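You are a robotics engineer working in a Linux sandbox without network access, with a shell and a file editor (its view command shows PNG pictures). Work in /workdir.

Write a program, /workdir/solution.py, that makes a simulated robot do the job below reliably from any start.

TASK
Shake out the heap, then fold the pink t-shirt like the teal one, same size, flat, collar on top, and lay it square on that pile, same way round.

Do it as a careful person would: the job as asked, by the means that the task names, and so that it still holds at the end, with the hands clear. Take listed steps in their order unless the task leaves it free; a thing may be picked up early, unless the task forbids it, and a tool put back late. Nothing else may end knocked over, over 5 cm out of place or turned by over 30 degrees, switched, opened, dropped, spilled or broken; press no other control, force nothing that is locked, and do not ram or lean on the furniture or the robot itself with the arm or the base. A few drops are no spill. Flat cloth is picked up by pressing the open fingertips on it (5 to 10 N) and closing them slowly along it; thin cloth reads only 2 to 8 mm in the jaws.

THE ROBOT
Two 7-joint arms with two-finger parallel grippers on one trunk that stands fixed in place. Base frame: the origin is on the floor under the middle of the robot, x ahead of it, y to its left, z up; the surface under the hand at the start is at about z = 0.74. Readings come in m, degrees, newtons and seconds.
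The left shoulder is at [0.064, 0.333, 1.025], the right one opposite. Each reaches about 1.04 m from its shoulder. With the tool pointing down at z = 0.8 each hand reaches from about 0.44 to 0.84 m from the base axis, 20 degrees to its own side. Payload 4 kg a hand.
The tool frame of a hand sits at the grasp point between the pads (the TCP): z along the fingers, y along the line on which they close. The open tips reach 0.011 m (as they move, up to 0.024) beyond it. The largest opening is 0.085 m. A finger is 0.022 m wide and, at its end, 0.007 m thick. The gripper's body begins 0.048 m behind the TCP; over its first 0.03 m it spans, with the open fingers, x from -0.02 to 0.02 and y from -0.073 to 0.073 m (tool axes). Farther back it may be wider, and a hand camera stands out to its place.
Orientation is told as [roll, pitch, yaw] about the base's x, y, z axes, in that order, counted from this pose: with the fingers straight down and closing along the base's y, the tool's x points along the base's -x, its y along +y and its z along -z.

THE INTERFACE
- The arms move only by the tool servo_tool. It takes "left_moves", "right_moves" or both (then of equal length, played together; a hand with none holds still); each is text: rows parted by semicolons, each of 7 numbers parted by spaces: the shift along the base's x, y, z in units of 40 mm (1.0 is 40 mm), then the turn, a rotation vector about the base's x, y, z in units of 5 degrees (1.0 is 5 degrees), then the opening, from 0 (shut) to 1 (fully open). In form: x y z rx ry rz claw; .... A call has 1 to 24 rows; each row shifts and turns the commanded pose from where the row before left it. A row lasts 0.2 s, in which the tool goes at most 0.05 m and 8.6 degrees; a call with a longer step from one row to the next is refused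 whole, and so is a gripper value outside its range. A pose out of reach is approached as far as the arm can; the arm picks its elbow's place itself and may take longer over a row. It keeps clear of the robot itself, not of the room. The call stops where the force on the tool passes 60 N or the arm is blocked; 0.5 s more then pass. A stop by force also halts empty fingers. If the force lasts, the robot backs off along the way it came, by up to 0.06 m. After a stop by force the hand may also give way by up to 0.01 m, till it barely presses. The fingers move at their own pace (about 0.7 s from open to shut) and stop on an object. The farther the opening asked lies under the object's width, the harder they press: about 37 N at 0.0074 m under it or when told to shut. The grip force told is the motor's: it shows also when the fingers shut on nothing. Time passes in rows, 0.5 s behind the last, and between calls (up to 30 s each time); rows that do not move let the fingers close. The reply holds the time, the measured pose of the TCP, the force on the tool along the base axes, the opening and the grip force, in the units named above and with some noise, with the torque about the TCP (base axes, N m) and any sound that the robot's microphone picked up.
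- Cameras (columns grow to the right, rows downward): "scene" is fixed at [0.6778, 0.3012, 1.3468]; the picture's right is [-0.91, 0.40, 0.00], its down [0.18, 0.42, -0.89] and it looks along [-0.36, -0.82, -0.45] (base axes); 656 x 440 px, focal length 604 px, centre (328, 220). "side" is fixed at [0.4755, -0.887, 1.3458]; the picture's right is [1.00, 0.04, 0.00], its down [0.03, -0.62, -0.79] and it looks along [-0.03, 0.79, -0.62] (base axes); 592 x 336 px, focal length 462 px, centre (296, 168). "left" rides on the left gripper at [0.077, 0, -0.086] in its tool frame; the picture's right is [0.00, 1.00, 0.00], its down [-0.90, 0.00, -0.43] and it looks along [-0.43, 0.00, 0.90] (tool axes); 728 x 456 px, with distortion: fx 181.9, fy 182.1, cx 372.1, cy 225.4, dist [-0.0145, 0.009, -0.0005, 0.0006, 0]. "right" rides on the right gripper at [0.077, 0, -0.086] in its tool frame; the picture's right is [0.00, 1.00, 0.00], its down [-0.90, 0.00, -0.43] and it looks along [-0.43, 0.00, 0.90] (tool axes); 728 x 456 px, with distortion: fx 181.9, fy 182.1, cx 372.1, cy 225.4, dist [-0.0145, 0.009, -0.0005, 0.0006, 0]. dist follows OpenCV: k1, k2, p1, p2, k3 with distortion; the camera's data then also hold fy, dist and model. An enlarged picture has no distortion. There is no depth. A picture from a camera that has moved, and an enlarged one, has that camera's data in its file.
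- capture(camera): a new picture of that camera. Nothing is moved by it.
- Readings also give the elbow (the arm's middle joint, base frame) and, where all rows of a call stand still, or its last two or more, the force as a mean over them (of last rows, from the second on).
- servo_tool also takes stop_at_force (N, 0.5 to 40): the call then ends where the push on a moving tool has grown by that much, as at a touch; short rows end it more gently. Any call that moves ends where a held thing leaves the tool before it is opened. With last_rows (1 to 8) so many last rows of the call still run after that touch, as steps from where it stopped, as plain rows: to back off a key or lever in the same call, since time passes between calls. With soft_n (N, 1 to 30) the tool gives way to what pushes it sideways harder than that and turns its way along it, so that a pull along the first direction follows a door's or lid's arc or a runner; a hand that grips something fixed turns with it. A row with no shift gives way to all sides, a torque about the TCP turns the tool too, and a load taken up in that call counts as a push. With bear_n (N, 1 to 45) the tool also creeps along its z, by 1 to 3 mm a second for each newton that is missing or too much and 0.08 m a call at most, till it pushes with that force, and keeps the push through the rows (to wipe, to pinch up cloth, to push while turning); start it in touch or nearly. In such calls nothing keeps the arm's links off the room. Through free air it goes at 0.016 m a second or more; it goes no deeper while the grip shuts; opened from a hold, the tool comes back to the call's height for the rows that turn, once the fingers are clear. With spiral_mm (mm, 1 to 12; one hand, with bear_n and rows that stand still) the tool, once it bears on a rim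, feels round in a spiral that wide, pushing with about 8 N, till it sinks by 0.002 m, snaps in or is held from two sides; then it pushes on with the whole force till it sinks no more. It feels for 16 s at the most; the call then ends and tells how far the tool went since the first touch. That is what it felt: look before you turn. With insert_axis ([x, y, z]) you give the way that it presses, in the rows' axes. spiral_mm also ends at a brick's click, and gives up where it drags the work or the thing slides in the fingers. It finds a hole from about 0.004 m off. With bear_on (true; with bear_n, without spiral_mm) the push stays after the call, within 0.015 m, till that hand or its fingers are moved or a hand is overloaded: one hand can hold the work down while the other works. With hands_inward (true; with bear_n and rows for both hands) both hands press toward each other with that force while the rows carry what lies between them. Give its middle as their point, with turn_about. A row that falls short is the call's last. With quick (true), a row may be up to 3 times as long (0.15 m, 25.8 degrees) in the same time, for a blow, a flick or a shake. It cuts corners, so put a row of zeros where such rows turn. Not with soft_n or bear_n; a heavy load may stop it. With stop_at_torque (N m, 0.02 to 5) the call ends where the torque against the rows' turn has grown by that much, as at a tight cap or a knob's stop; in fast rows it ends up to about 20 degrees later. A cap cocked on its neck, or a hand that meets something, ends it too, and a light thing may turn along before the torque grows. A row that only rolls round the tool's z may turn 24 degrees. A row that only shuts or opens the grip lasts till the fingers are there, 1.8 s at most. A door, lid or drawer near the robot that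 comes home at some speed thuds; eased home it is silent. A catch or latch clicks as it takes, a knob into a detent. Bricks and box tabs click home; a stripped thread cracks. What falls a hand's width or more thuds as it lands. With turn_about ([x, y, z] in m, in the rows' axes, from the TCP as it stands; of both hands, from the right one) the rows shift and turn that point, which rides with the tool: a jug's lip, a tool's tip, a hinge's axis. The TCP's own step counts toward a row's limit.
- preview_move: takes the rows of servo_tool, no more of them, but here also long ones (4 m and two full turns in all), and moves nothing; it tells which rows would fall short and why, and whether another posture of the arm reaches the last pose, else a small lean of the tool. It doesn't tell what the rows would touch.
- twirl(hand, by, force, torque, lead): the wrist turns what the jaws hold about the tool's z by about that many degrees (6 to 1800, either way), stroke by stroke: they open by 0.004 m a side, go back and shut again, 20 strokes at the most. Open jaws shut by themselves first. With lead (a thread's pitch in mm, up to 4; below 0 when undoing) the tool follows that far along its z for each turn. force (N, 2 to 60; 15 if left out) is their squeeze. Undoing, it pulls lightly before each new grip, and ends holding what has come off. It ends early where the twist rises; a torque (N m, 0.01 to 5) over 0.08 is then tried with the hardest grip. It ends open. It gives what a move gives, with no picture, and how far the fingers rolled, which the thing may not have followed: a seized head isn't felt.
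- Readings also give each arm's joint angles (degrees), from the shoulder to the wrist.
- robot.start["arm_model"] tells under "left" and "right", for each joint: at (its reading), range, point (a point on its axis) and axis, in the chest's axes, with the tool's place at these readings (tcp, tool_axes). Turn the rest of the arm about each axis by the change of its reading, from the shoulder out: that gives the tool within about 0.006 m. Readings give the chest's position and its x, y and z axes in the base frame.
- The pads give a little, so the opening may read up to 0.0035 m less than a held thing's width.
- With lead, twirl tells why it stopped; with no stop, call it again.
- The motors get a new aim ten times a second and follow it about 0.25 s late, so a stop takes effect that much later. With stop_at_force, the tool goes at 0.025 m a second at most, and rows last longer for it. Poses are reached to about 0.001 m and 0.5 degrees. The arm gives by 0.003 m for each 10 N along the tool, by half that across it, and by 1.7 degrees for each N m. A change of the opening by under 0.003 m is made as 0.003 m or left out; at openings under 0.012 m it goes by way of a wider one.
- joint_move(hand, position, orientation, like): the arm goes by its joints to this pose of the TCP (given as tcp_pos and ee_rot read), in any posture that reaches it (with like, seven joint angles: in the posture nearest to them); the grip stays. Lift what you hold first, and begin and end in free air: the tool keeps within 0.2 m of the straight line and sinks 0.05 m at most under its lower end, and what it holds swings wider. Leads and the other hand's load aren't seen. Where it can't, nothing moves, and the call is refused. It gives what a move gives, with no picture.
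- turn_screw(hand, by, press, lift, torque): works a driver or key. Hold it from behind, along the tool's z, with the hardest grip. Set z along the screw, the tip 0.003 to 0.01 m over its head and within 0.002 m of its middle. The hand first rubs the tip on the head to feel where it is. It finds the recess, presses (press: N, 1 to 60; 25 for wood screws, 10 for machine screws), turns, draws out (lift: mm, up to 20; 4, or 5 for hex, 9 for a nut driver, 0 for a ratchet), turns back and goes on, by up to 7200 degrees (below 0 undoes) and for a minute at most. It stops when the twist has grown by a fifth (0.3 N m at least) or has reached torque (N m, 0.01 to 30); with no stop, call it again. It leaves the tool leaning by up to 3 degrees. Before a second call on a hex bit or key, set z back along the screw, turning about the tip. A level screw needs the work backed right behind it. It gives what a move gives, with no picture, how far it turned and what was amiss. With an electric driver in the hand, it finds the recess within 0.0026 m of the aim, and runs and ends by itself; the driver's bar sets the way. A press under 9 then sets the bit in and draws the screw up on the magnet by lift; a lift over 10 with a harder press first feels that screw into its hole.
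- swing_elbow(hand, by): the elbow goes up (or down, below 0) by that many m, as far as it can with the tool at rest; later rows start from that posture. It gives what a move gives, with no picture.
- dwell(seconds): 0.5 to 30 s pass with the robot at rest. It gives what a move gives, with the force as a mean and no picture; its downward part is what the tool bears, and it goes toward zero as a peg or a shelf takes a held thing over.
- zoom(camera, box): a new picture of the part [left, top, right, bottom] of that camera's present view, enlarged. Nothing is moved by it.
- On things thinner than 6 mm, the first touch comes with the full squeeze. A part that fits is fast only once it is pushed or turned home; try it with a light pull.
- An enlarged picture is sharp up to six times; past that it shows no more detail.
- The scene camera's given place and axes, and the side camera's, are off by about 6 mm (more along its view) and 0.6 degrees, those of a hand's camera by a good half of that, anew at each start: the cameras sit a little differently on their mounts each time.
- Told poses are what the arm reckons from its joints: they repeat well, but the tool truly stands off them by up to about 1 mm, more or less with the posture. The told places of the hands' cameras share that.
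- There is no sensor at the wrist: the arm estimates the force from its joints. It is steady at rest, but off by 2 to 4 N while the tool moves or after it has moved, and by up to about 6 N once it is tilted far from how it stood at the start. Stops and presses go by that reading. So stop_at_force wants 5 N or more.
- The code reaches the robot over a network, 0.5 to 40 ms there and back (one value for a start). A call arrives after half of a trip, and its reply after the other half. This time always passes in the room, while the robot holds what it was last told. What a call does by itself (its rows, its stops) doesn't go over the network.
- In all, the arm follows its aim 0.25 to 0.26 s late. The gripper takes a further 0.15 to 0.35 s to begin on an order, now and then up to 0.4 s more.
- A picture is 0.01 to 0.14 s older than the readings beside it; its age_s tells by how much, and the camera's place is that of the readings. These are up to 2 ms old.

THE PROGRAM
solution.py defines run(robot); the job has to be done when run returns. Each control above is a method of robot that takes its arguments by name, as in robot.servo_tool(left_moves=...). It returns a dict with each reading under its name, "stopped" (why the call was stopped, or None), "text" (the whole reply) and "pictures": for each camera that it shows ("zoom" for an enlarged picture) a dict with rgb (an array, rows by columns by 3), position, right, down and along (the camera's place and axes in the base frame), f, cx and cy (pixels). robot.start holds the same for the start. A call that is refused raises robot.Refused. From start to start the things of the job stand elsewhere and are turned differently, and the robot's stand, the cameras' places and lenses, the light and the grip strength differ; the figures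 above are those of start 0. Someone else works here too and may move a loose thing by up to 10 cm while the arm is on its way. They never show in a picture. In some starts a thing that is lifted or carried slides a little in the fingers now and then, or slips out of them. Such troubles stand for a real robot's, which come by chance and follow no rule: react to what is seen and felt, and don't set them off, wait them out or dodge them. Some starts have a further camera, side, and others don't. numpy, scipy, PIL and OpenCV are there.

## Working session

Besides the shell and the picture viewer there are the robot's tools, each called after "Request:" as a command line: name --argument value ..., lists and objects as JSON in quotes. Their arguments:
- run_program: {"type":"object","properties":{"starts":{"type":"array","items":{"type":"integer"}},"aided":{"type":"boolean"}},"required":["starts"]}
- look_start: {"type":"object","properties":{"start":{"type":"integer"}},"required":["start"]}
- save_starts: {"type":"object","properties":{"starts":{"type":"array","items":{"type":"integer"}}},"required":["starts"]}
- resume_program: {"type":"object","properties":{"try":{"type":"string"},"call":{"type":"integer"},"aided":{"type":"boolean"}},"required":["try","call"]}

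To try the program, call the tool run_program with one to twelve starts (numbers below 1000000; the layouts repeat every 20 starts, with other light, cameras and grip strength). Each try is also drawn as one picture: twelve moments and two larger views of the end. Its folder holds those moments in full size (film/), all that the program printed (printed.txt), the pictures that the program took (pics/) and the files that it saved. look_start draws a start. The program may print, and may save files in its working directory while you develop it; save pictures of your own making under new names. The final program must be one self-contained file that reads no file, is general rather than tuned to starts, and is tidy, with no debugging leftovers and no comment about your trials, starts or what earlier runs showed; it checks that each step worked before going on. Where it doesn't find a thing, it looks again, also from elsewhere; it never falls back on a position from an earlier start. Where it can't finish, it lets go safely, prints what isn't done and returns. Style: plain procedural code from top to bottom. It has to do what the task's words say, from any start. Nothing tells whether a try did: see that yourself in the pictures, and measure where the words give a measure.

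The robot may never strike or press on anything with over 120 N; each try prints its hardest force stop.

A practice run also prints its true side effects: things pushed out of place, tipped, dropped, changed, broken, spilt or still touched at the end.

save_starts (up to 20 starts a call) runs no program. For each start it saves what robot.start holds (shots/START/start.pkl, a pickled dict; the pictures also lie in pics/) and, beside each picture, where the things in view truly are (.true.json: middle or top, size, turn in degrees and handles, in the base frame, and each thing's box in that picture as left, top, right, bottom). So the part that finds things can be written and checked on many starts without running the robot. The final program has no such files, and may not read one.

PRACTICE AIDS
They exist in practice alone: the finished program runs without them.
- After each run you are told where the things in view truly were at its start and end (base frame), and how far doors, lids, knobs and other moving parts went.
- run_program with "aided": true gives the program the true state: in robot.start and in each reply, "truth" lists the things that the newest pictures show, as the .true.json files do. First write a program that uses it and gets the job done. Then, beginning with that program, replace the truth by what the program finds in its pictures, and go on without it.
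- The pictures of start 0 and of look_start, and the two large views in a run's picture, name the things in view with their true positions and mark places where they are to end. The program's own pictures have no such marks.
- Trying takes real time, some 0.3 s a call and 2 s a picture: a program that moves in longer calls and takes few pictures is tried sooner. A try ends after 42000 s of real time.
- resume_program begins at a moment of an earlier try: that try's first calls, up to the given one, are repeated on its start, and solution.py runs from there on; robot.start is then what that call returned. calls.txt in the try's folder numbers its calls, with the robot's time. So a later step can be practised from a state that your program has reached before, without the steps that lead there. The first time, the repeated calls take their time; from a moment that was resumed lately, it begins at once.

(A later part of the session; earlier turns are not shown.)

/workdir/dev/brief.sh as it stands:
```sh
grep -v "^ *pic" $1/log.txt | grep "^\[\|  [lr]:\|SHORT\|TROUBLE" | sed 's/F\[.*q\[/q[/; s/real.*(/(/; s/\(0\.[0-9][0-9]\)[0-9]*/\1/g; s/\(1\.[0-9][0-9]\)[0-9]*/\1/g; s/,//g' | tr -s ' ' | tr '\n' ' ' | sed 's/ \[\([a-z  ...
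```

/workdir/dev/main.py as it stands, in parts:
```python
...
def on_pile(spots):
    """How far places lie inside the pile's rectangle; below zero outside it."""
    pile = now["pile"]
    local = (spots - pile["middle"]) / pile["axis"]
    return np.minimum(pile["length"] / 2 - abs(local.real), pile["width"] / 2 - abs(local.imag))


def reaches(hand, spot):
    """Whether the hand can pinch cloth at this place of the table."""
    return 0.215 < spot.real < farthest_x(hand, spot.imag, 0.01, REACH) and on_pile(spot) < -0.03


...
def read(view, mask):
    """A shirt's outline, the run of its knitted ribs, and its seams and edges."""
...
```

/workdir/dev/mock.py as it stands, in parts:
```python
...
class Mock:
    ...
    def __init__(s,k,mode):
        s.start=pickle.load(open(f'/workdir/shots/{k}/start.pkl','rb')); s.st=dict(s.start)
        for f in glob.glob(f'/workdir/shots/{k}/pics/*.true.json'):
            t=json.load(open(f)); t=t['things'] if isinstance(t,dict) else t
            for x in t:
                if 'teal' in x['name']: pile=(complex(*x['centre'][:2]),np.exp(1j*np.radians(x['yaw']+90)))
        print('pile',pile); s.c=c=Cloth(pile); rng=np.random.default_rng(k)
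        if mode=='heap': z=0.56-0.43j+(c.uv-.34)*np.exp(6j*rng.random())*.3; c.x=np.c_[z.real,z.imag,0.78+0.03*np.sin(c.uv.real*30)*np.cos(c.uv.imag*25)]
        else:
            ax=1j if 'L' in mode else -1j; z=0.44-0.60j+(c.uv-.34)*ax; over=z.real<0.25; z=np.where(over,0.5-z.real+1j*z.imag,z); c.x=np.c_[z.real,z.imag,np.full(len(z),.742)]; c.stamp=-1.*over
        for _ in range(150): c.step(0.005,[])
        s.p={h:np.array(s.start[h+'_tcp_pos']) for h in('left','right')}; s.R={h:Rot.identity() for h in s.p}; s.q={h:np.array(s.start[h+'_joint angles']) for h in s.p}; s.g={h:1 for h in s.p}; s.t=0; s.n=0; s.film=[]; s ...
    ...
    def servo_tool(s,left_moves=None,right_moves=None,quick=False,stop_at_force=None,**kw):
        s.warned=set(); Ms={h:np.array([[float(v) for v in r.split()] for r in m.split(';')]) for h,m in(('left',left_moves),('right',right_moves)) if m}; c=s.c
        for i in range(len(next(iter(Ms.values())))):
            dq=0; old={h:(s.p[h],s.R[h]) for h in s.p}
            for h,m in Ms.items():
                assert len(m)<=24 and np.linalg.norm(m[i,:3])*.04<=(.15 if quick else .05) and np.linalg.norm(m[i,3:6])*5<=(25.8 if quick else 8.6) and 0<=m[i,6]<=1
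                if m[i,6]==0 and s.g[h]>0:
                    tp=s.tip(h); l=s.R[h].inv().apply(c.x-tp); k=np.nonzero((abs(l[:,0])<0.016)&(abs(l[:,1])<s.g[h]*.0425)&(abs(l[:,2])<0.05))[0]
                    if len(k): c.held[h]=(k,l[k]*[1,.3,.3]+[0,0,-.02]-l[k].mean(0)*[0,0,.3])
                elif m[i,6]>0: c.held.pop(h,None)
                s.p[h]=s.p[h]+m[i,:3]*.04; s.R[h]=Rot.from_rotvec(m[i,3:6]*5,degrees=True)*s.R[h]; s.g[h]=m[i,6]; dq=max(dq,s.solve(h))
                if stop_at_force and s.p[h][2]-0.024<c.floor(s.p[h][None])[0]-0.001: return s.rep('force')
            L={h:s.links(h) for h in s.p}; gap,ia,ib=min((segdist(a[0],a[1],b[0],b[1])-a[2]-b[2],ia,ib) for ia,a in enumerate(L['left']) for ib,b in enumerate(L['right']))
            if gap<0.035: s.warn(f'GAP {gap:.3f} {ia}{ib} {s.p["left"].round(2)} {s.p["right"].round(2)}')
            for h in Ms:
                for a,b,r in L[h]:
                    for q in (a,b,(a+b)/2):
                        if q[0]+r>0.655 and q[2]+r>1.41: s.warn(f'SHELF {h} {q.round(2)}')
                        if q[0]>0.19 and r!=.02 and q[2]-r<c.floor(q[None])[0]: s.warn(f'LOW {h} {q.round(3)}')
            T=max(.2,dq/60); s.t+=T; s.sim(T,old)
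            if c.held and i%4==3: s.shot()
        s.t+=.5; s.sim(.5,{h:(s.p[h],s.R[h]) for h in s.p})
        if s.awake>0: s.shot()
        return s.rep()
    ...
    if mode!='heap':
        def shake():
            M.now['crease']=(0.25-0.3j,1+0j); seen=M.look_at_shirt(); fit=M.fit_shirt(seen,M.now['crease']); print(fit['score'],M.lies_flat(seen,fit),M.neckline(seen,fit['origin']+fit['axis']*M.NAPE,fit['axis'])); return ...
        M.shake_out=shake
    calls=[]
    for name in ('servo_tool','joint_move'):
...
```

View /workdir/view/a.png

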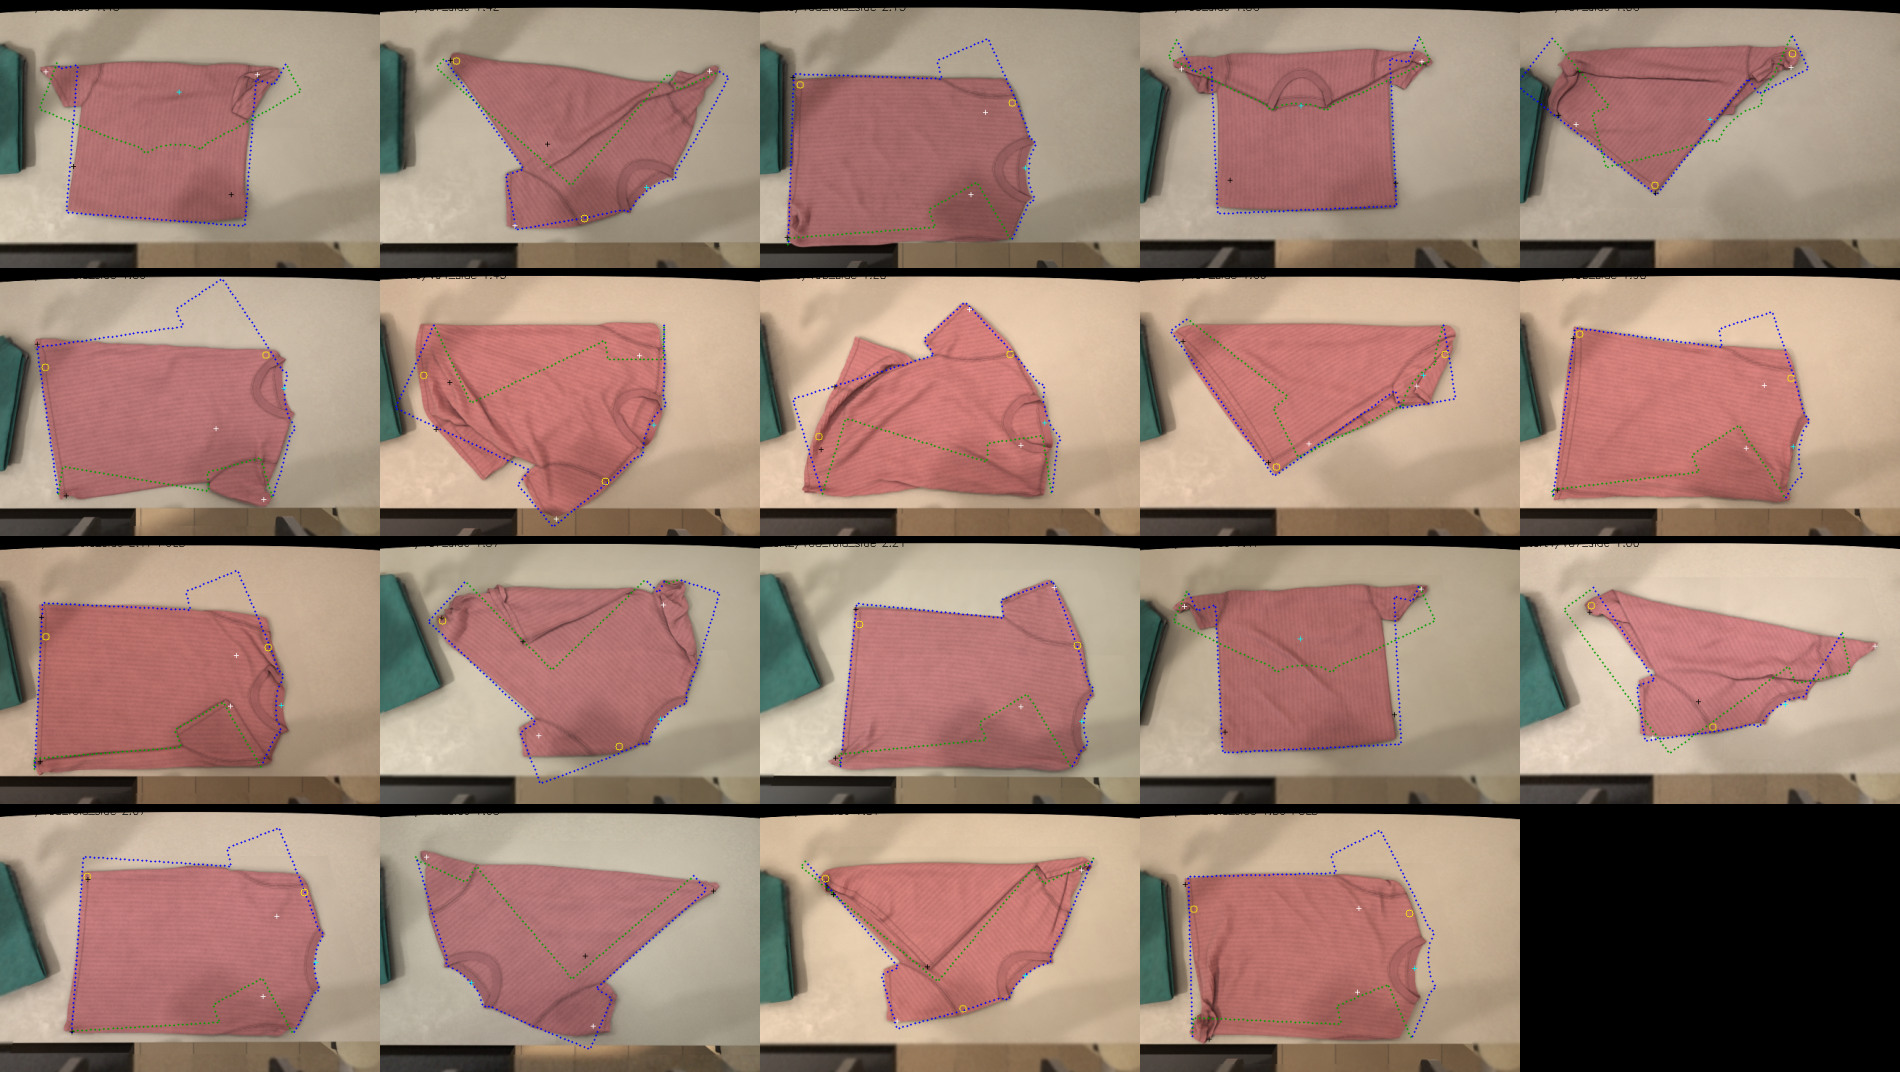

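```bash
cd /workdir; python3 dev/t2.py half result 2>&1 | cut -c1-260
```

```text
== runs/009_start0/v09_half.png
  first fold: collar 0.765 0.103 -4.154 length 0.666 true 0.11
[0.395-0.202j 0.395-0.868j 1.   +0.001j] [0.394-0.2j   0.395-0.872j 0.411-0.856j 0.41 -0.201j] None
== runs/009_start1/v09_half.png
  first fold: collar 0.559 0.075 -2.292 length 0.66 true 0.064
[0.419-0.204j 0.408-0.864j 1.   -0.018j] [0.419-0.204j 0.409-0.866j 0.425-0.85j  0.435-0.205j] None
== runs/009_start10/v10_half.png
  first fold: collar 0.853 0.147 -0.0 length 0.666 true 0.146
[0.405-0.194j 0.399-0.86j  1.   -0.008j] [0.405-0.192j 0.399-0.86j  0.415-0.844j 0.421-0.18j ] 0.1471704192755788
== runs/009_start10/v13_result.png
  result [ 0.005  0.046  0.049 -0.007] out 0.034 -0.029 turn -5.73 collar 0.443 -0.02 0.207 creased 0.058 ['it is not square on the pile', 'it is too wide or narrow', 'it is too long or short', 'a part sticks out or is missing', 'the collar is not on top in th
== runs/009_start10/v14_result.png
  result [ 0.033  0.026  0.028 -0.012] out 0.037 -0.029 turn -6.621 collar 0.444 0.029 0.19 creased 0.068 ['it is not square on the pile', 'it is too long or short', 'a part sticks out or is missing', 'the collar is not on top in the middle', 'it is creased'] 
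== runs/009_start10/v15_result.png
  result [ 0.045  0.025  0.04  -0.008] out 0.037 -0.021 turn -6.621 collar 0.513 -0.022 0.207 creased 0.069 ['it is not square on the pile', 'it is too wide or narrow', 'it is too long or short', 'a part sticks out or is missing', 'the collar is not on top in 
== runs/009_start2/v09_half.png
  first fold: collar 0.839 0.144 1.719 length 0.652 true 0.143
[0.401-0.296j 0.395-0.948j 1.   -0.009j] [0.401-0.296j 0.395-0.956j 0.411-0.94j  0.417-0.284j] 0.14369282475014802
== runs/009_start2/v12_result.png
  result [-0.004  0.035  0.027 -0.002] out 0.037 -0.023 turn -1.273 collar 0.606 -0.021 0.405 creased 0.051 ['it is not square on the pile', 'it is too wide or narrow', 'it is too long or short', 'a part sticks out or is missing', 'the collar is not on top in 
== runs/009_start2/v13_result.png
  result [ 0.013  0.047  0.01  -0.001] out 0.041 -0.03 turn -3.692 collar 0.497 0.034 0.414 creased 0.073 ['it is not square on the pile', 'it is too long or short', 'a part sticks out or is missing', 'the collar is not on top in the middle', 'it is creased'] 
== runs/009_start4/v09_half.png
  first fold: collar 0.872 0.112 -3.151 length 0.67 true 0.104
[0.409-0.266j 0.41 -0.936j 1.   +0.001j] [0.409-0.258j 0.41 -0.948j 0.426-0.932j 0.425-0.259j] None
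== runs/009_start4/v12_result.png
  result [-0.019  0.064  0.036 -0.002] out 0.037 -0.028 turn -4.202 collar 0.501 0.02 0.29 creased 0.085 ['it is not square on the pile', 'it is too wide or narrow', 'it is too long or short', 'a part sticks out or is missing', 'the collar is not on top in the
== runs/009_start4/v13_result.png
  result [ 0.013  0.038  0.032 -0.   ] out 0.034 -0.034 turn -5.857 collar 0.461 0.036 0.26 creased 0.096 ['it is not square on the pile', 'it is too wide or narrow', 'it is too long or short', 'a part sticks out or is missing', 'the collar is not on top in th
== runs/009_start8/v10_half.png
  first fold: collar 0.751 0.129 -2.292 length 0.656 true 0.129
[0.407-0.23j  0.414-0.886j 1.   +0.011j] [0.407-0.226j 0.414-0.89j  0.429-0.874j 0.423-0.227j] 0.12856377204440908
== runs/009_start8/v13_result.png
  result [-0.006  0.003  0.014  0.002] out 0.015 -0.022 turn -4.456 collar 0.497 0.024 0.938 creased 0.002 [] {}
== runs/009_start8/v14_result.png
  result [0.012 0.001 0.03  0.006] out 0.04 -0.021 turn -0.891 collar 0.605 0.01 1.0 creased 0.002 ['it is not square on the pile', 'it is too wide or narrow', 'a part sticks out or is missing'] {}
== runs/009_start8/v15_result.png
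  result [ 0.003  0.098  0.006 -0.003] out 0.097 -0.015 turn 0.637 collar 0.784 0.037 1.0 creased 0.036 ['it is not square on the pile', 'it is too long or short', 'a part sticks out or is missing', 'the collar is not on top in the middle', 'it is creased'] {}
```

View /workdir/view/a.png

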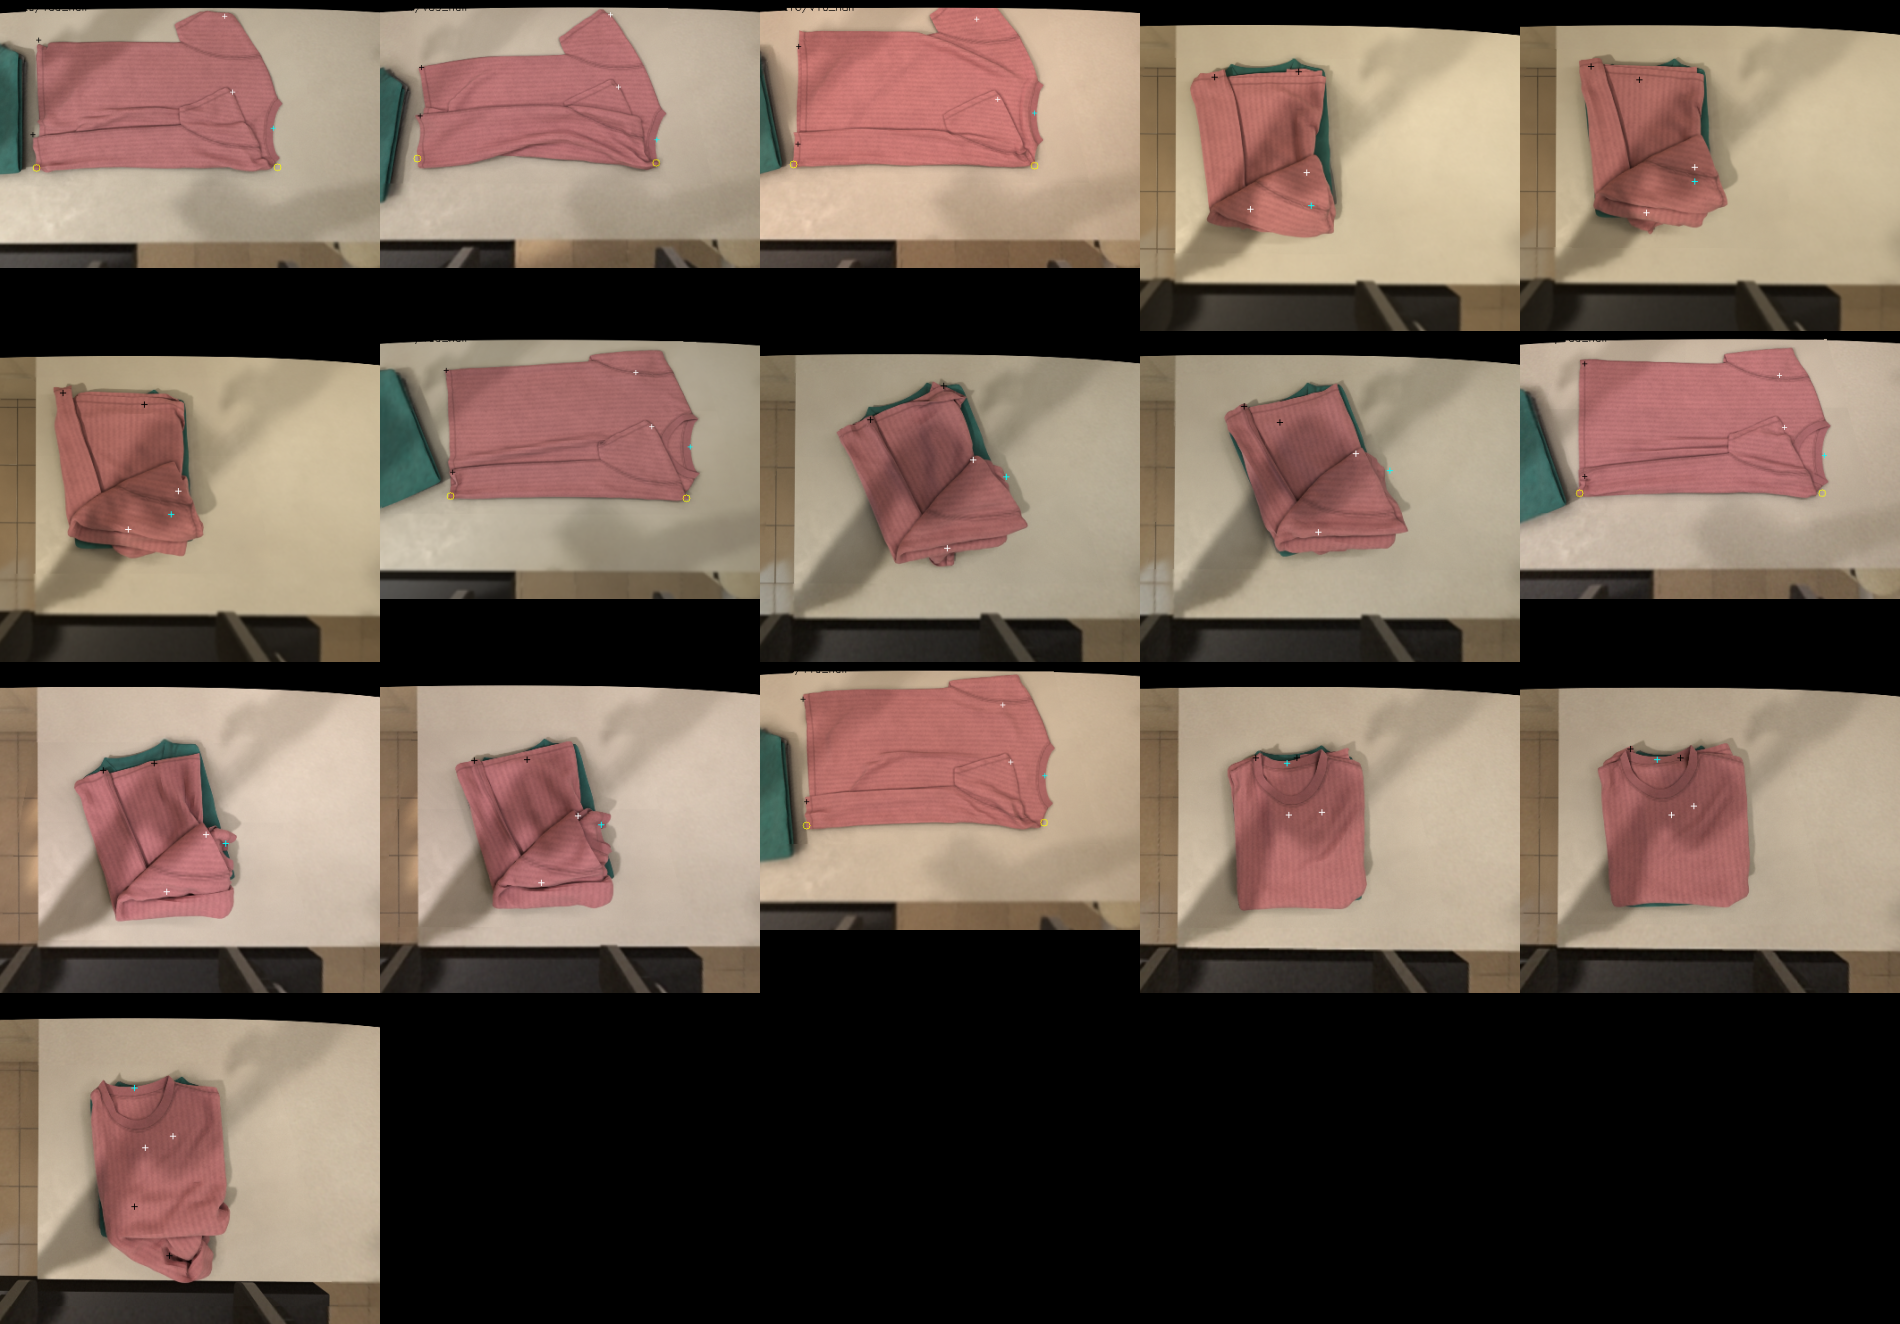

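```bash
cd /workdir; python3 - <<'EOF'
import re
s=open('dev/main.py').read()
s=s.replace("and on_pile(spot) < -0.03","and on_pile(spot) < -0.023")
open('dev/main.py','w').write(s)
s=open('dev/mock.py').read()
a=s.index("        def shake():"); b=s.index("    calls=[]")
s=s[:a]+"""        first=[1]; of=M.open_further
        def further(crease,avoid):
            if first: crease=(0.25-0.3j,1+0j); first.pop()
            return of(crease,avoid)
        M.open_further=further
    LIM=float(os.environ.get('LIM',400))
    def late(x):
        if r.t>LIM: raise TimeoutError('late')
    M.late=late
"""+s[b:]
s=s.replace("if stop_at_force and s.p[h][2]-0.024<","if stop_at_force and stop_at_force<20 and s.p[h][2]-0.024<")
s=s.replace("z=0.44-0.60j+(c.uv-.34)*ax","z=0.44-0.60j+(c.uv-.34)*ax")
open('dev/mock.py','w').write(s)
EOF
(LIM=150 timeout 550 python3 dev/mock.py 8 flatR > /tmp/m1.txt 2>&1 &) ; LIM=200 timeout 550 python3 dev/mock.py 2 heap > /tmp/m2.txt 2>&1; sleep 5; cat /tmp/m1.txt /tmp/m2.txt
```

```text
pile ((0.485-0.056j), np.complex128(0.9945218953682733+0.10452846326765347j))
  t=68 SHELF right [ 0.63 -0.21  1.39]
  t=72 IK right 0.002 [ 0.64 -0.11  1.3 ] [  31.   24.    4.   39.   16.   84. -173.]
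  t=72 GAP 0.034 41 [ 0.41 -0.12  1.3 ] [ 0.64 -0.11  1.3 ]
  t=73 IK right 0.001 [ 0.64 -0.09  1.28] [  50.   29.   41.   39.   -4.   85. -173.]
  t=73 GAP 0.008 22 [ 0.41 -0.11  1.28] [ 0.64 -0.09  1.28]
  t=73 GAP -0.003 22 [ 0.41 -0.09  1.26] [ 0.64 -0.07  1.26]
  t=74 IK left 0.003 [ 0.41 -0.02  1.19] [ 17.  40. -47.  35.   1. 115. 101.]
  t=76 IK left 0.113 [0.4  0.04 1.05] [ 38.  51.  -8.  36.   4. 115. 125.]
  t=76 IK right 0.017 [0.63 0.07 1.05] [  63.   67.  114.   50.  -87.  101. -173.]
  t=76 GAP -0.085 11 [0.4  0.04 1.05] [0.63 0.07 1.05]
  t=77 GAP 0.004 10 [ 0.41 -0.13  0.89] [ 0.65 -0.1   0.89]
  t=78 GAP -0.021 10 [ 0.41 -0.2   0.83] [ 0.66 -0.17  0.83]
  t=79 GAP 0.009 20 [ 0.41 -0.22  0.93] [ 0.66 -0.2   0.93]
  t=79 IK right 0.000 [ 0.66 -0.2   1.  ] [  33.   66.  100.   56.  -87.  115. -151.]
On the pile: it is not square on the pile; it is too long or short; a part sticks out or is missing; the collar is not on top in the middle
  t=86 UPR left [0.35 0.3  1.2 ] [-21.  -5. -23.  84.  -2.  96.  -3.]
  t=93 UPR right [ 0.41 -0.21  1.18] [-38.  -8. -46.  89. -10.  77.  12.]
  t=94 UPR right [ 0.47 -0.37  1.41] [-46. -14. -21.  71. -22.  74.  17.]
  t=98 UPR left [ 0.48 -0.02  1.19] [ -1.   2. -44.  97.   9.  35. -10.]
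  t=101 UPR right [ 0.41 -0.47  1.53] [-50. -23.  -6.  72. -26.  61.  18.]
  t=104 UPR right [ 0.51 -0.48  1.51] [-55.  -4. -29.  51.  -9.  70.   6.]
  t=106 UPR right [ 0.49 -0.47  1.16] [-54.   1. -35.  91.  -2.  61.   5.]
  t=115 UPR left [ 0.48 -0.02  1.19] [ -1.   2. -44.  97.   9.  35. -10.]
  t=123 UPR right [ 0.52 -0.51  1.5 ] [-34.   1. -13.  46.  -1.  75.   1.]
  t=124 UPR right [ 0.41 -0.47  1.53] [-35. -22.  -3.  72. -14.  58.  10.]
  t=127 UPR right [ 0.48 -0.44  1.61] [-37.  -4. -14.  37. -10.  76.   5.]
Traceback (most recent call last):
  File "/workdir/dev/main.py", line 1193, in run
    late(8800)  #D
    ~~~~^^^^^^
  File "/workdir/dev/mock.py", line 160, in late
    if r.t>LIM: raise TimeoutError('late')
                ^^^^^^^^^^^^^^^^^^^^^^^^^^
TimeoutError: late

Not done: the shirt is not folded
T 163.50579766663319 real 112.92314553260803
pile ((0.552-0.091j), np.complex128(0.9205048534524404+0.39073112848927377j))
  t=20 UPR left [ 0.48 -0.02  1.19] [ -1.   2. -44.  97.   9.  35.  -9.]
  t=29 UPR right [ 0.52 -0.51  1.61] [-39.   2. -18.  36.   0.  69.   1.]
  t=29 UPR right [ 0.41 -0.47  1.53] [-41. -23.  -4.  72. -18.  58.  13.]
  t=33 UPR right [ 0.48 -0.48  1.61] [-44.  -3. -19.  36.  -8.  75.   4.]
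  t=51 UPR left [ 0.48 -0.02  1.19] [ -1.   2. -44.  97.   9.  35.  -9.]
  t=59 UPR right [ 0.49 -0.51  1.39] [-44.   1. -21.  55.  -0.  81.   1.]
  t=60 UPR right [ 0.41 -0.47  1.53] [-44. -23.  -5.  72. -22.  59.  15.]
  t=64 UPR right [ 0.48 -0.48  1.59] [-49.  -2. -24.  36.  -7.  78.   3.]
Looking again, because the half fold is in the wrong place
  t=157 UPR left [ 0.48 -0.02  1.19] [ -1.   2. -44.  97.   9.  35.  -9.]
  t=165 UPR right [ 0.52 -0.54  1.5 ] [-43.   3. -19.  44.   1.  74.   1.]
  t=166 UPR right [ 0.41 -0.47  1.53] [-43. -23.  -5.  72. -20.  59.  14.]
  t=169 UPR right [ 0.48 -0.48  1.61] [-47.  -3. -21.  36.  -8.  75.   4.]
avoid)
                          ~~~~~~~~~~~~^^^^^^^^^^^^^^^
  File "/workdir/dev/main.py", line 937, in open_further
    keep("side", seen, fit, [p[0] for p in pair]); late(8000)  #D
                                                   ~~~~^^^^^^
  File "/workdir/dev/mock.py", line 160, in late
    if r.t>LIM: raise TimeoutError('late')
                ^^^^^^^^^^^^^^^^^^^^^^^^^^
TimeoutError: late

Not done: the shirt is not folded
T 209.28715315453832 real 130.24547171592712
```

```bash
cd /workdir; bash dev/brief.sh /tmp/mock/flatR_start8 | sed -n 12,50p; echo; echo ======; bash dev/brief.sh runs/009_start8 | tail -n 62 | head -30; grep -v "^\[\|^     [lr]:\|pic" /tmp/mock/flatR_start8/log.txt | cut -c1-200 | head -50
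```

```text
[shut 1r] (+0.7)   l:[ 0.59 -0.27 0.76] q[30 81 -54 35 41 55 32] [-84. 26. 0.]   r:[ 0.59 -0.88 0.76] q[-39 72 7 35 6 61 -49] [-87. 17. 0.]
[lift 7r] (+1.9)   l:[ 0.39 -0.30 1.37] q[36 34 -62 35 34 65 2] [-75. 56. 0.]   r:[ 0.39 -0.90 1.37] q[-53 24 5 35 7 73 -16] [-73. 49. 4.]
[back 1r] (+0.8)   l:[ 0.30 -0.30 1.37] q[39 24 -58 52 37 57 -17] [-70. 58. 0.]   r:[ 0.30 -0.90 1.37] q[-65 21 3 35 0 79 -3] [-70. 45. 1.]
[swing 11r] (+3.1)   l:[ 0.39 -0.31 0.78 ] q[51 75 -47 36 45 74 9] [-85. 6. 0.]   r:[ 0.39 -0.92 0.78 ] q[-60 63 2 50 -1 65 -24] [-85. 2. 0.]
[let go 6r] (+1.7)   l:[ 0.36 -0.31 0.95 ] q[52 61 -49 36 42 83 6] [-85. 10. 1.]   r:[ 0.36 -0.92 0.95 ] q[-62 53 2 40 -1 85 -22] [-85. 2. 0.] [lookout] (+2.0)   l:[0.43 0. 1.19 ] q[27 29 -37 46 22 106 -53] [0. 5. 0.] [ 1r] (+0.7)   l:[0.43 0. 1.19 ] q[27 29 -37 46 22 106 -53] [0. 5. 0.] [lookout] (+2.0)   r:[ 0.41 -0.62 1.24 ] q[-51 23 -21 43 6 111 34] [0. 5. 0.] [ 1r] (+0.7)   r:[ 0.41 -0.62 1.24 ] q[-51 23 -21 43 6 111 34] [0. 5. 0.]
[over 6r] (+1.7)   r:[ 0.43 -0.91 0.78] q[-60 69 -12 36 12 75 44] [-9. 0. 0.]
[down 2r] (+0.9)   r:[ 0.43 -0.91 0.76] q[-60 71 -12 37 12 73 43] [-9. 0. 0.]
[shut 1r] (+0.7)   r:[ 0.43 -0.91 0.76] q[-60 71 -12 37 12 73 43] [-9. 0. 0.]
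[carry 8r] (+2.1)   r:[ 0.55 -0.58 0.98 ] q[-36 38 -17 66 11 77 21] [1. 0. 0.]
[carry 7r] (+1.9)   r:[ 0.42 -0.29 0.82 ] q[-9 31 -19 118 16 36 -11] [ 9. -2. 0.]
[hover 2r] (+0.9)   r:[ 0.44 -0.30 0.79] q[-9 35 -17 115 18 34 -11] [ 9. -2. 0.]
[hover 2r] (+0.9)   r:[ 0.43 -0.29 0.78 ] q[-6 36 -16 118 19 30 -14] [ 9. -2. 0.]
[let go 6r] (+1.7)   r:[ 0.43 -0.28 0.95 ] q[-11 18 -24 105 8 60 -7] [ 9. -2. 0.] [lookout] (+2.0)   r:[ 0.41 -0.62 1.24 ] q[-51 23 -21 43 6 111 34] [0. 5. 0.] [ 1r] (+0.7)   r:[ 0.41 -0.62 1.24 ] q[-51 23 -21 43 6 111 34] [0. 5. 0.]
[over 6r] (+2.3)   l:[ 0.41 -0.32 0.78] q[54 70 -19 36 12 66 -148] [ 85. -11. 0.]   r:[ 0.43 -0.56 0.78] q[-52 43 -31 105 33 40 99] [96. 0. 0.]
[down 2r] (+0.9)   l:[ 0.41 -0.32 0.76 ] q[54 72 -18 36 13 64 -148] [ 85. -11. 0.]   r:[ 0.43 -0.56 0.75] q[-50 46 -28 106 35 37 97] [96. 0. 0.]
[shut 1r] (+0.7)   l:[ 0.41 -0.32 0.76] q[54 72 -18 36 13 64 -148] [ 85. -11. 0.]   r:[ 0.43 -0.56 0.76 ] q[-50 46 -28 106 35 37 97] [96. 0. 0.]
[lift 9r] (+2.8)   l:[ 0.49 -0.3 1.33] q[49 32 -19 36 18 57 -141] [ 95. -46. -37.]   r:[ 0.51 -0.55 1.33] q[-59 23 -50 35 7 101 115] [ 96. 0. -30.]
[turn 4r] (+1.3)   l:[ 0.38 -0.17 1.33] q[88 35 9 38 59 97 -171] [112. -15. -63.]   r:[ 0.58 -0.33 1.33] q[-40 27 -58 35 3 99 122] [129. 3. -35.]
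[over pile 12r] (+2.9)   l:[ 0.39 -0.15 1.32] q[62 13 -6 56 23 71 -125] [ 61. -6. -44.]   r:[ 0.59 -0.27 1.33] q[0 22 -35 36 37 102 56] [ 72. -1. -31.]
[over pile 12r] (+2.9)   l:[ 0.4 -0.14 1.32] q[41 23 -17 36 -2 90 -67] [ 10. 5. -33.]   r:[ 0.60 -0.23 1.32] q[8 23 -29 36 36 99 6] [ 21. 24. -21.]
[over pile 12r] (+2.9)   l:[ 0.40 -0.14 1.31] q[41 23 -23 36 7 91 -20] [-41. 29. -13.]   r:[ 0.61 -0.20 1.31] q[-11 25 -30 36 -4 92 -70] [-57. -6. 33.]
[over pile 12r] (+2.9)   l:[ 0.40 -0.13 1.31 ] q[37 25 -31 35 12 93 38] [-94. 25. 16.]   r:[ 0.63 -0.15 1.30] q[-4 26 -23 36 -8 89 -119] [-108. -32. 17.]
[over pile 12r] (+3.1)   l:[ 0.41 -0.12 1.29] q[19 32 -48 35 -1 94 92] [-143. 26. 27.]   r:[ 0.64 -0.10 1.29] q[44 27 31 38 3 85 -173] [-159. -32. 20.]
[flap 13r] (+3.1)   l:[0.39 0.06 1.08] q[34 53 -12 24 5 115 124] [-174. 30. -30.]   r:[0.62 0.10 1.08] q[63 65 115 40 -86 101 -173] [-168. -24. 3.]
[panel 8r] (+2.1)   l:[ 0.41 -0.2 0.82] q[65 66 2 38 15 87 115] [-179. -11. -18.]   r:[ 0.65 -0.17 0.82] q[40 81 96 72 -94 104 -144] [-174. -3. -12.]
[let go 6r] (+1.7)   l:[ 0.41 -0.22 0.99] q[67 52 3 37 18 90 119] [-184. -18. -9.]   r:[ 0.66 -0.20 0.99] q[33 66 100 56 -87 115 -151] [-174. -3. -12.] [lookout] (+2.0)   r:[ 0.41 -0.62 1.24 ] q[-51 23 -21 43 6 111 34] [0. 5. 0.] [ 1r] (+0.7)   r:[ 0.41 -0.62 1.24 ] q[-51 23 -21 43 6 111 34] [0. 5. 0.] [lookout] (+2.0)   l:[0.43 0. 1.19 ] q[27 29 -37 46 22 106 -53] [0. 5. 0.] [ 1r] (+0.7)   l:[0.43 0. 1.19 ] q[27 29 -37 46 22 106 -53] [0. 5. 0.]
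[aside 5r] (+2.2)   l:[0.29 0.5 1.2 ] q[-35 -5 3 83 -3 98 38] [0. 5. 0.]
[over 8r] (+2.7)   r:[ 0.38 -0.06 0.83 ] q[15 36 -35 109 30 44 -61] [6. 0. 0.]
[down 2r] (+0.9)   r:[ 0.38 -0.06 0.80] q[17 39 -33 111 33 39 -63] [6. 0. 0.]
[shut 1r] (+0.7)   r:[ 0.38 -0.06 0.80] q[17 39 -33 111 32 40 -63] [6. 0. 0.]
[off 7r] (+2.2)   r:[ 0.44 -0.29 1.30] q[-42 -17 -26 83 -21 74 19] [ 6. 40. 0.]
[hang 3r] (+1.3)   r:[ 0.52 -0.51 1.60] q[-47 3 -28 35 2 70 0] [-21. 73. 0.] [lookout] (+2.0)   l:[0.43 0. 1.19 ] q[27 29 -37 46 22 106 -53] [0. 5. 0.]
[watch 5r] (+4.0)   l:[ 0.51 -0.02 1.18] q[-25 14 -49 114 -101 34 127] [-62. 75. 0.]
[shake 5r] (+3.2)   r:[ 0.52 -0.51 1.60] q[-50 3 -32 35 3 70 0] [-21. 73. 0.]
[bundle 4r] (+1.4)   r:[ 0.49 -0.39 1.22] q[-51 -4 -37 85 -6 69 6] [-8. 30. 0.]
[bundle 6r] (+1.8)   r:[ 0.49 -0.84 0.82 ] q[-56 56 -14 62 15 54 -8] [-49. 10. 0.]
[let go 6r] (+1.7)   r:[ 0.49 -0.87 0.99 ] q[-56 53 -15 35 13 83 -2] [-49. 10. 0.] [lookout] (+2.0)   l:[0.43 0. 1.19 ] q[27 29 -37 46 22 106 -53] [0. 5. 0.] [lookout] (+2.0)   r:[ 0.41 -0.62 1.24 ] q[-51 23 -21 43 6 111 34] [0. 5. 0.] [ 1r] (+0.7)   r:[ 0.41 -0.62 1.24 ] q[-51 23 -21 43 6 111 34] [0. 5. 0.]
[watch 5r] (+4.0)   l:[ 0.51 -0.02 1.18] q[-25 14 -49 114 -101 34 127] [-62. 75. 0.]
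[over 6r] (+1.8)   r:[ 0.54 -0.47 0.78] q[-31 47 -23 92 24 46 37] [39. 0. 0.]

======
[hang 18r] (+6.0)   r:[0.52 -0.51 1.60] q[-20 2 3 35 -2 70 1] [-21. 73. 0.]
[drag 7r] (+2.3)   r:[0.52 -0.55 1.27] q[-22 8 5 64 -2 78 2] [-25. 30. 0.]   l:[0.41 -0.23 1.00] q[27 44 -59 75 50 55 -27] [-62. 28. 0.]
[over 3r] (+1.7)   l:[0.49 -0.29 0.79] q[42 76 -51 34 50 70 -1] [-68. 12. 0.]
[down 2r] (+0.9)   l:[0.49 -0.29 0.76] q[42 77 -50 36 50 68 -2] [-68. 12. 0.]
[shut 8r] (+7.0)   l:[0.49 -0.29 0.77] q[43 77 -50 35 50 68 -1] [-68. 12. 0.]
[shut on 2r] (+0.9)   l:[0.49 -0.29 0.77] q[43 77 -50 35 50 68 -1] [-68. 12. 0.]
[spread 6r] (+2.0)   l:[0.35 -0.25 1.35] q[23 26 -73 56 42 60 -16] [-68. 55. 0.]   r:[0.35 -0.88 1.35] q[-51 22 20 36 -9 82 -2] [-67. 41. 1.]
[stretch 1r] (+0.7)   r:[0.35 -0.91 1.35] q[-54 24 20 34 -11 79 -1] [-67. 44. 1.]
[stretch 1r] (+0.7)   r:[0.35 -0.93 1.35] q[-56 25 20 34 -12 74 0] [-67. 47. 1.]
[stretch 1r] (+0.9)   r:[0.35 -0.96 1.35] q[-58 27 19 35 -14 69 2] [-67. 50. 2.]
[lay 11r] (+2.9)   l:[0.66 -0.26 0.78] q[33 76 -45 40 55 46 -20] [-45. 30. 0.]   r:[0.66 -0.96 0.78] q[-44 74 11 35 -15 38 6] [-46. 34. 0.]
[let go 10r] (+4.1)   l:[0.69 -0.26 0.94] q[32 66 -46 35 50 53 -15] [-45. 37. 0.]   r:[0.69 -0.96 0.95] q[-42 63 12 35 -14 41 4] [-46. 42. 0.] [lookout] (+4.1)   l:[0.43 -0.00 1.18] q[29 28 -32 46 19 105 -51] [0. 5. 0.] [ 1r] (+1.5)   l:[0.43 -0.00 1.18] q[29 28 -32 46 19 105 -51] [0. 5. 0.] [lookout] (+4.3)   r:[0.41 -0.61 1.23] q[-50 23 -19 43 5 111 35] [0. 5. 0.] [ 1r] (+1.7)   r:[0.41 -0.61 1.23] q[-50 23 -19 43 5 111 35] [0. 5. 0.]
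[over 7r] (+5.7)   l:[0.65 -0.27 0.78] q[23 84 -65 34 42 48 39] [-83. 39. 0.]   r:[0.29 -0.66 0.78] q[-44 36 16 114 -17 32 -38] [-109. 0. 0.]
[down 2r] (+1.0)   l:[0.65 -0.27 0.76] q[24 86 -65 34 42 46 41] [-83. 39. 0.]   r:[0.29 -0.66 0.76] q[-46 39 14 115 -19 28 -36] [-109. 0. 0.]
[shut 8r] (+4.3)   l:[0.65 -0.27 0.76] q[23 86 -65 34 42 46 40] [-83. 39. 0.]   r:[0.29 -0.66 0.76] q[-45 39 14 115 -19 28 -37] [-109. 0. 0.]
[shut on 2r] (+0.9)   l:[0.65 -0.27 0.76] q[23 86 -65 34 42 46 40] [-83. 39. 0.]   r:[0.29 -0.66 0.76] q[-45 39 14 115 -19 28 -37] [-109. 0. 0.]
[lift 8r] (+3.1)   l:[0.39 -0.24 1.37] q[22 31 -73 45 34 65 1] [-75. 55. 0.]   r:[0.39 -0.75 1.37] q[-31 17 23 35 4 94 -21] [-73. 37. 3.]
[stretch 1r] (+0.7)   r:[0.39 -0.78 1.37] q[-35 18 23 35 2 91 -19] [-73. 39. 3.]
[stretch 1r] (+0.7)   r:[0.39 -0.81 1.37] q[-38 19 23 35 0 87 -17] [-73. 41. 4.]
[swing 11r] (+3.3)   l:[0.24 -0.26 0.78] q[53 61 -42 71 43 58 -14] [-85. 5. 0.]   r:[0.25 -0.82 0.78] q[-61 46 13 92 -13 42 -5] [-85. 2. 0.]
[let go 10r] (+3.2)   l:[0.21 -0.26 0.95] q[55 50 -47 61 36 77 -10] [-85. 5. 0.]   r:[0.22 -0.82 0.95] q[-61 31 17 83 -9 65 -6] [-85. 2. 0.] [lookout] (+2.8)   l:[0.43 -0.0 1.19] q[30 28 -29 46 18 105 -51] [0. 5. 0.] [ 1r] (+1.5)   l:[0.43 0.0 1.18] q[30 28 -29 46 18 105 -51] [0. 5. 0.] [lookout] (+3.8)   r:[0.41 -0.61 1.23] q[-49 23 -17 43 4 111 35] [0. 5. 0.] [ 1r] (+1.4)   r:[0.41 -0.61 1.24] q[-49 23 -17 43 4 111 35] [0. 5. 0.]
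[over 6r] (+5.1)   l:[0.55 -0.25 0.78] q[34 76 -51 35 42 66 28] [-87. 16. 0.]   r:[0.57 -0.84 0.78] q[-42 69 5 35 0 72 -45] [-88. 6. 0.]
[down 2r] (+0.9)   l:[0.55 -0.25 0.76] q[34 78 -50 35 42 65 28] [-87. 16. 0.]   r:[0.57 -0.84 0.76] q[-42 71 4 34 0 70 -45] [-88. 5. 0.]
[shut 8r] (+7.0)   l:[0.55 -0.25 0.76] q[34 78 -50 34 42 65 28] [-87. 16. 0.]   r:[0.57 -0.84 0.76] q[-42 71 5 34 -1 71 -45] [-88. 5. 0.]
[shut on 2r] (+0.9)   l:[0.55 -0.25 0.76] q[34 78 -50 34 42 65 28] [-87. 16. 0.]   r:[0.57 -0.84 0.76] q[-42 71 5 34 -1 71 -45] [-88. 5. 0.]
[lift 7r] (+2.1)   l:[0.39 -0.24 1.37] q[23 29 -68 46 29 64 3] [-75. 55. 0.]   r:[0.39 -0.83 1.37] q[-47 20 7 35 9 83 -20] [-73. 43. 4.]
[swing 10r] (+3.4)   l:[0.41 -0.25 0.78] q[44 69 -44 50 42 68 7] [-85. 5. 0.]   r:[0.41 -0.84 0.78] q[-54 56 3 66 -2 55 -28] [-85. 2. 0.]
[let go 10r] (+3.9)   l:[0.38 -0.26 0.95] q[48 59 -47 40 38 87 9] [-85. 5. 0.]   r:[0.38 -0.85 0.95] q[-56 44 4 58 -2 76 -26] [-85. 2. 0.] [lookout] (+3.8)   l:[0.43 -0.00 1.18] q[28 29 -33 46 20 106 -52] [0. 5. 0.] [ 1r] (+2.1)   l:[0.43 0.00 1.19] q[28 29 -33 46 20 106 -52] [0. 5. 0.] [lookout] (+4.5)   r:[0.41 -0.62 1.23] q[-50 23 -18 43 4 111 35] [0. 5. 0.] [ 1r] (+1.3)   r:[0.41 -0.61 1.24] q[-50 23 -18 43 4 111 35] [0. 5. 0.]
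[over 5r] (+2.7)   r:[0.42 -0.87 0.79] q[-60 62 -10 52 10 67 42] [-9. 0. 0.]
[down 2r] (+0.9)   r:[0.42 -0.87 0.76] q[-60 64 -10 53 10 64 42] [-9. 0. 0.]
  kept 01_pile area 0.114 {}
  pile (0.483-0.058j) -173.991 0.388 0.298 {}
  felt 0.74
  felt 0.779
  kept 02_pile area 0.115 {}
  pile (0.483-0.058j) -173.962 0.389 0.299 {}
  follow pile 0.918 0j 0.0 None None
  fit {'score': np.float64(2.648887571158447), 'origin': np.complex128(0.4322434863378602-0.26102524089874063j), 'axis': np.complex128(0.009280111673910435-0.999956938836528j), 'crease': (np.complex12
  flat: collar 0.897 hem 0.99 front 0.938 score 2.649
  kept 03_fold_side area 0.292 {}
  follow pile 0.918 0j 0.0 None None
  kept 04_half area 0.244 {}
  first fold: collar 0.73 0.141 -0.0 length 0.634 true -0.411
  slid 0.901 (-0.001-0j) 0.159
  kept 05_hover area 0.141 {}
  slid 0.972 (-0.001-0j) 0.0
  kept 06_hover area 0.141 {}
  follow pile 0.918 0j 0.0 None None
  kept 07_lift area 0.138 {}
  package: lower 0.284 upper 0.284 length 0.388 hem off 0.018
  follow pile 0.465 (0.007+0.003j) 0.382 None None
  lay {'along': np.float64(-0.04179281205569593), 'held': np.float64(-0.005), 'loose': np.float64(0.005)}
   WARN SHELF right [ 0.63 -0.21  1.39]
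   WARN IK right 0.002 [ 0.64 -0.11  1.3 ] [  31.   24.    4.   39.   16.   84. -173.]
   WARN GAP 0.034 41 [ 0.41 -0.12  1.3 ] [ 0.64 -0.11  1.3 ]
   WARN IK right 0.001 [ 0.64 -0.09  1.28] [  50.   29.   41.   39.   -4.   85. -173.]
   WARN GAP 0.008 22 [ 0.41 -0.11  1.28] [ 0.64 -0.09  1.28]
   WARN GAP -0.003 22 [ 0.41 -0.09  1.26] [ 0.64 -0.07  1.26]
   WARN IK left 0.003 [ 0.41 -0.02  1.19] [ 17.  40. -47.  35.   1. 115. 101.]
   WARN IK left 0.113 [0.4  0.04 1.05] [ 38.  51.  -8.  36.   4. 115. 125.]
   WARN IK right 0.017 [0.63 0.07 1.05] [  63.   67.  114.   50.  -87.  101. -173.]
   WARN GAP -0.085 11 [0.4  0.04 1.05] [0.63 0.07 1.05]
   WARN GAP 0.004 10 [ 0.41 -0.13  0.89] [ 0.65 -0.1   0.89]
   WARN GAP -0.021 10 [ 0.41 -0.2   0.83] [ 0.66 -0.17  0.83]
   WARN GAP 0.009 20 [ 0.41 -0.22  0.93] [ 0.66 -0.2   0.93]
   WARN IK right 0.000 [ 0.66 -0.2   1.  ] [  33.   66.  100.   56.  -87.  115. -151.]
  follow pile 0.5 0.003j 0.382 None None
  kept 08_result area 0.086 {}
  result [-0.048 -0.008  0.008 -0.01 ] out 0.003 -0.096 turn 0.382 collar 0.215 -0.025 0.692 creased 0.011 ['it is not square on the pile', 'it is too long or short', 'a part sticks out or is missing'
  follow pile 0.5 0.003j 0.382 None None
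   WARN UPR left [0.35 0.3  1.2 ] [-21.  -5. -23.  84.  -2.  96.  -3.]
   WARN UPR right [ 0.41 -0.21  1.18] [-38.  -8. -46.  89. -10.  77.  12.]
   WARN UPR right [ 0.47 -0.37  1.41] [-46. -14. -21.  71. -22.  74.  17.]
   WARN UPR left [ 0.48 -0.02  1.19] [ -1.   2. -44.  97.   9.  35. -10.]
   WARN UPR right [ 0.41 -0.47  1.53] [-50. -23.  -6.  72. -26.  61.  18.]
  length 0.456
   WARN UPR right [ 0.51 -0.48  1.51] [-55.  -4. -29.  51.  -9.  70.   6.]
   WARN UPR right [ 0.49 -0.47  1.16] [-54.   1. -35.  91.  -2.  61.   5.]
  follow pile 0.918 0j 0.0 None None
  follow pile 0.918 0j 0.0 None None
```

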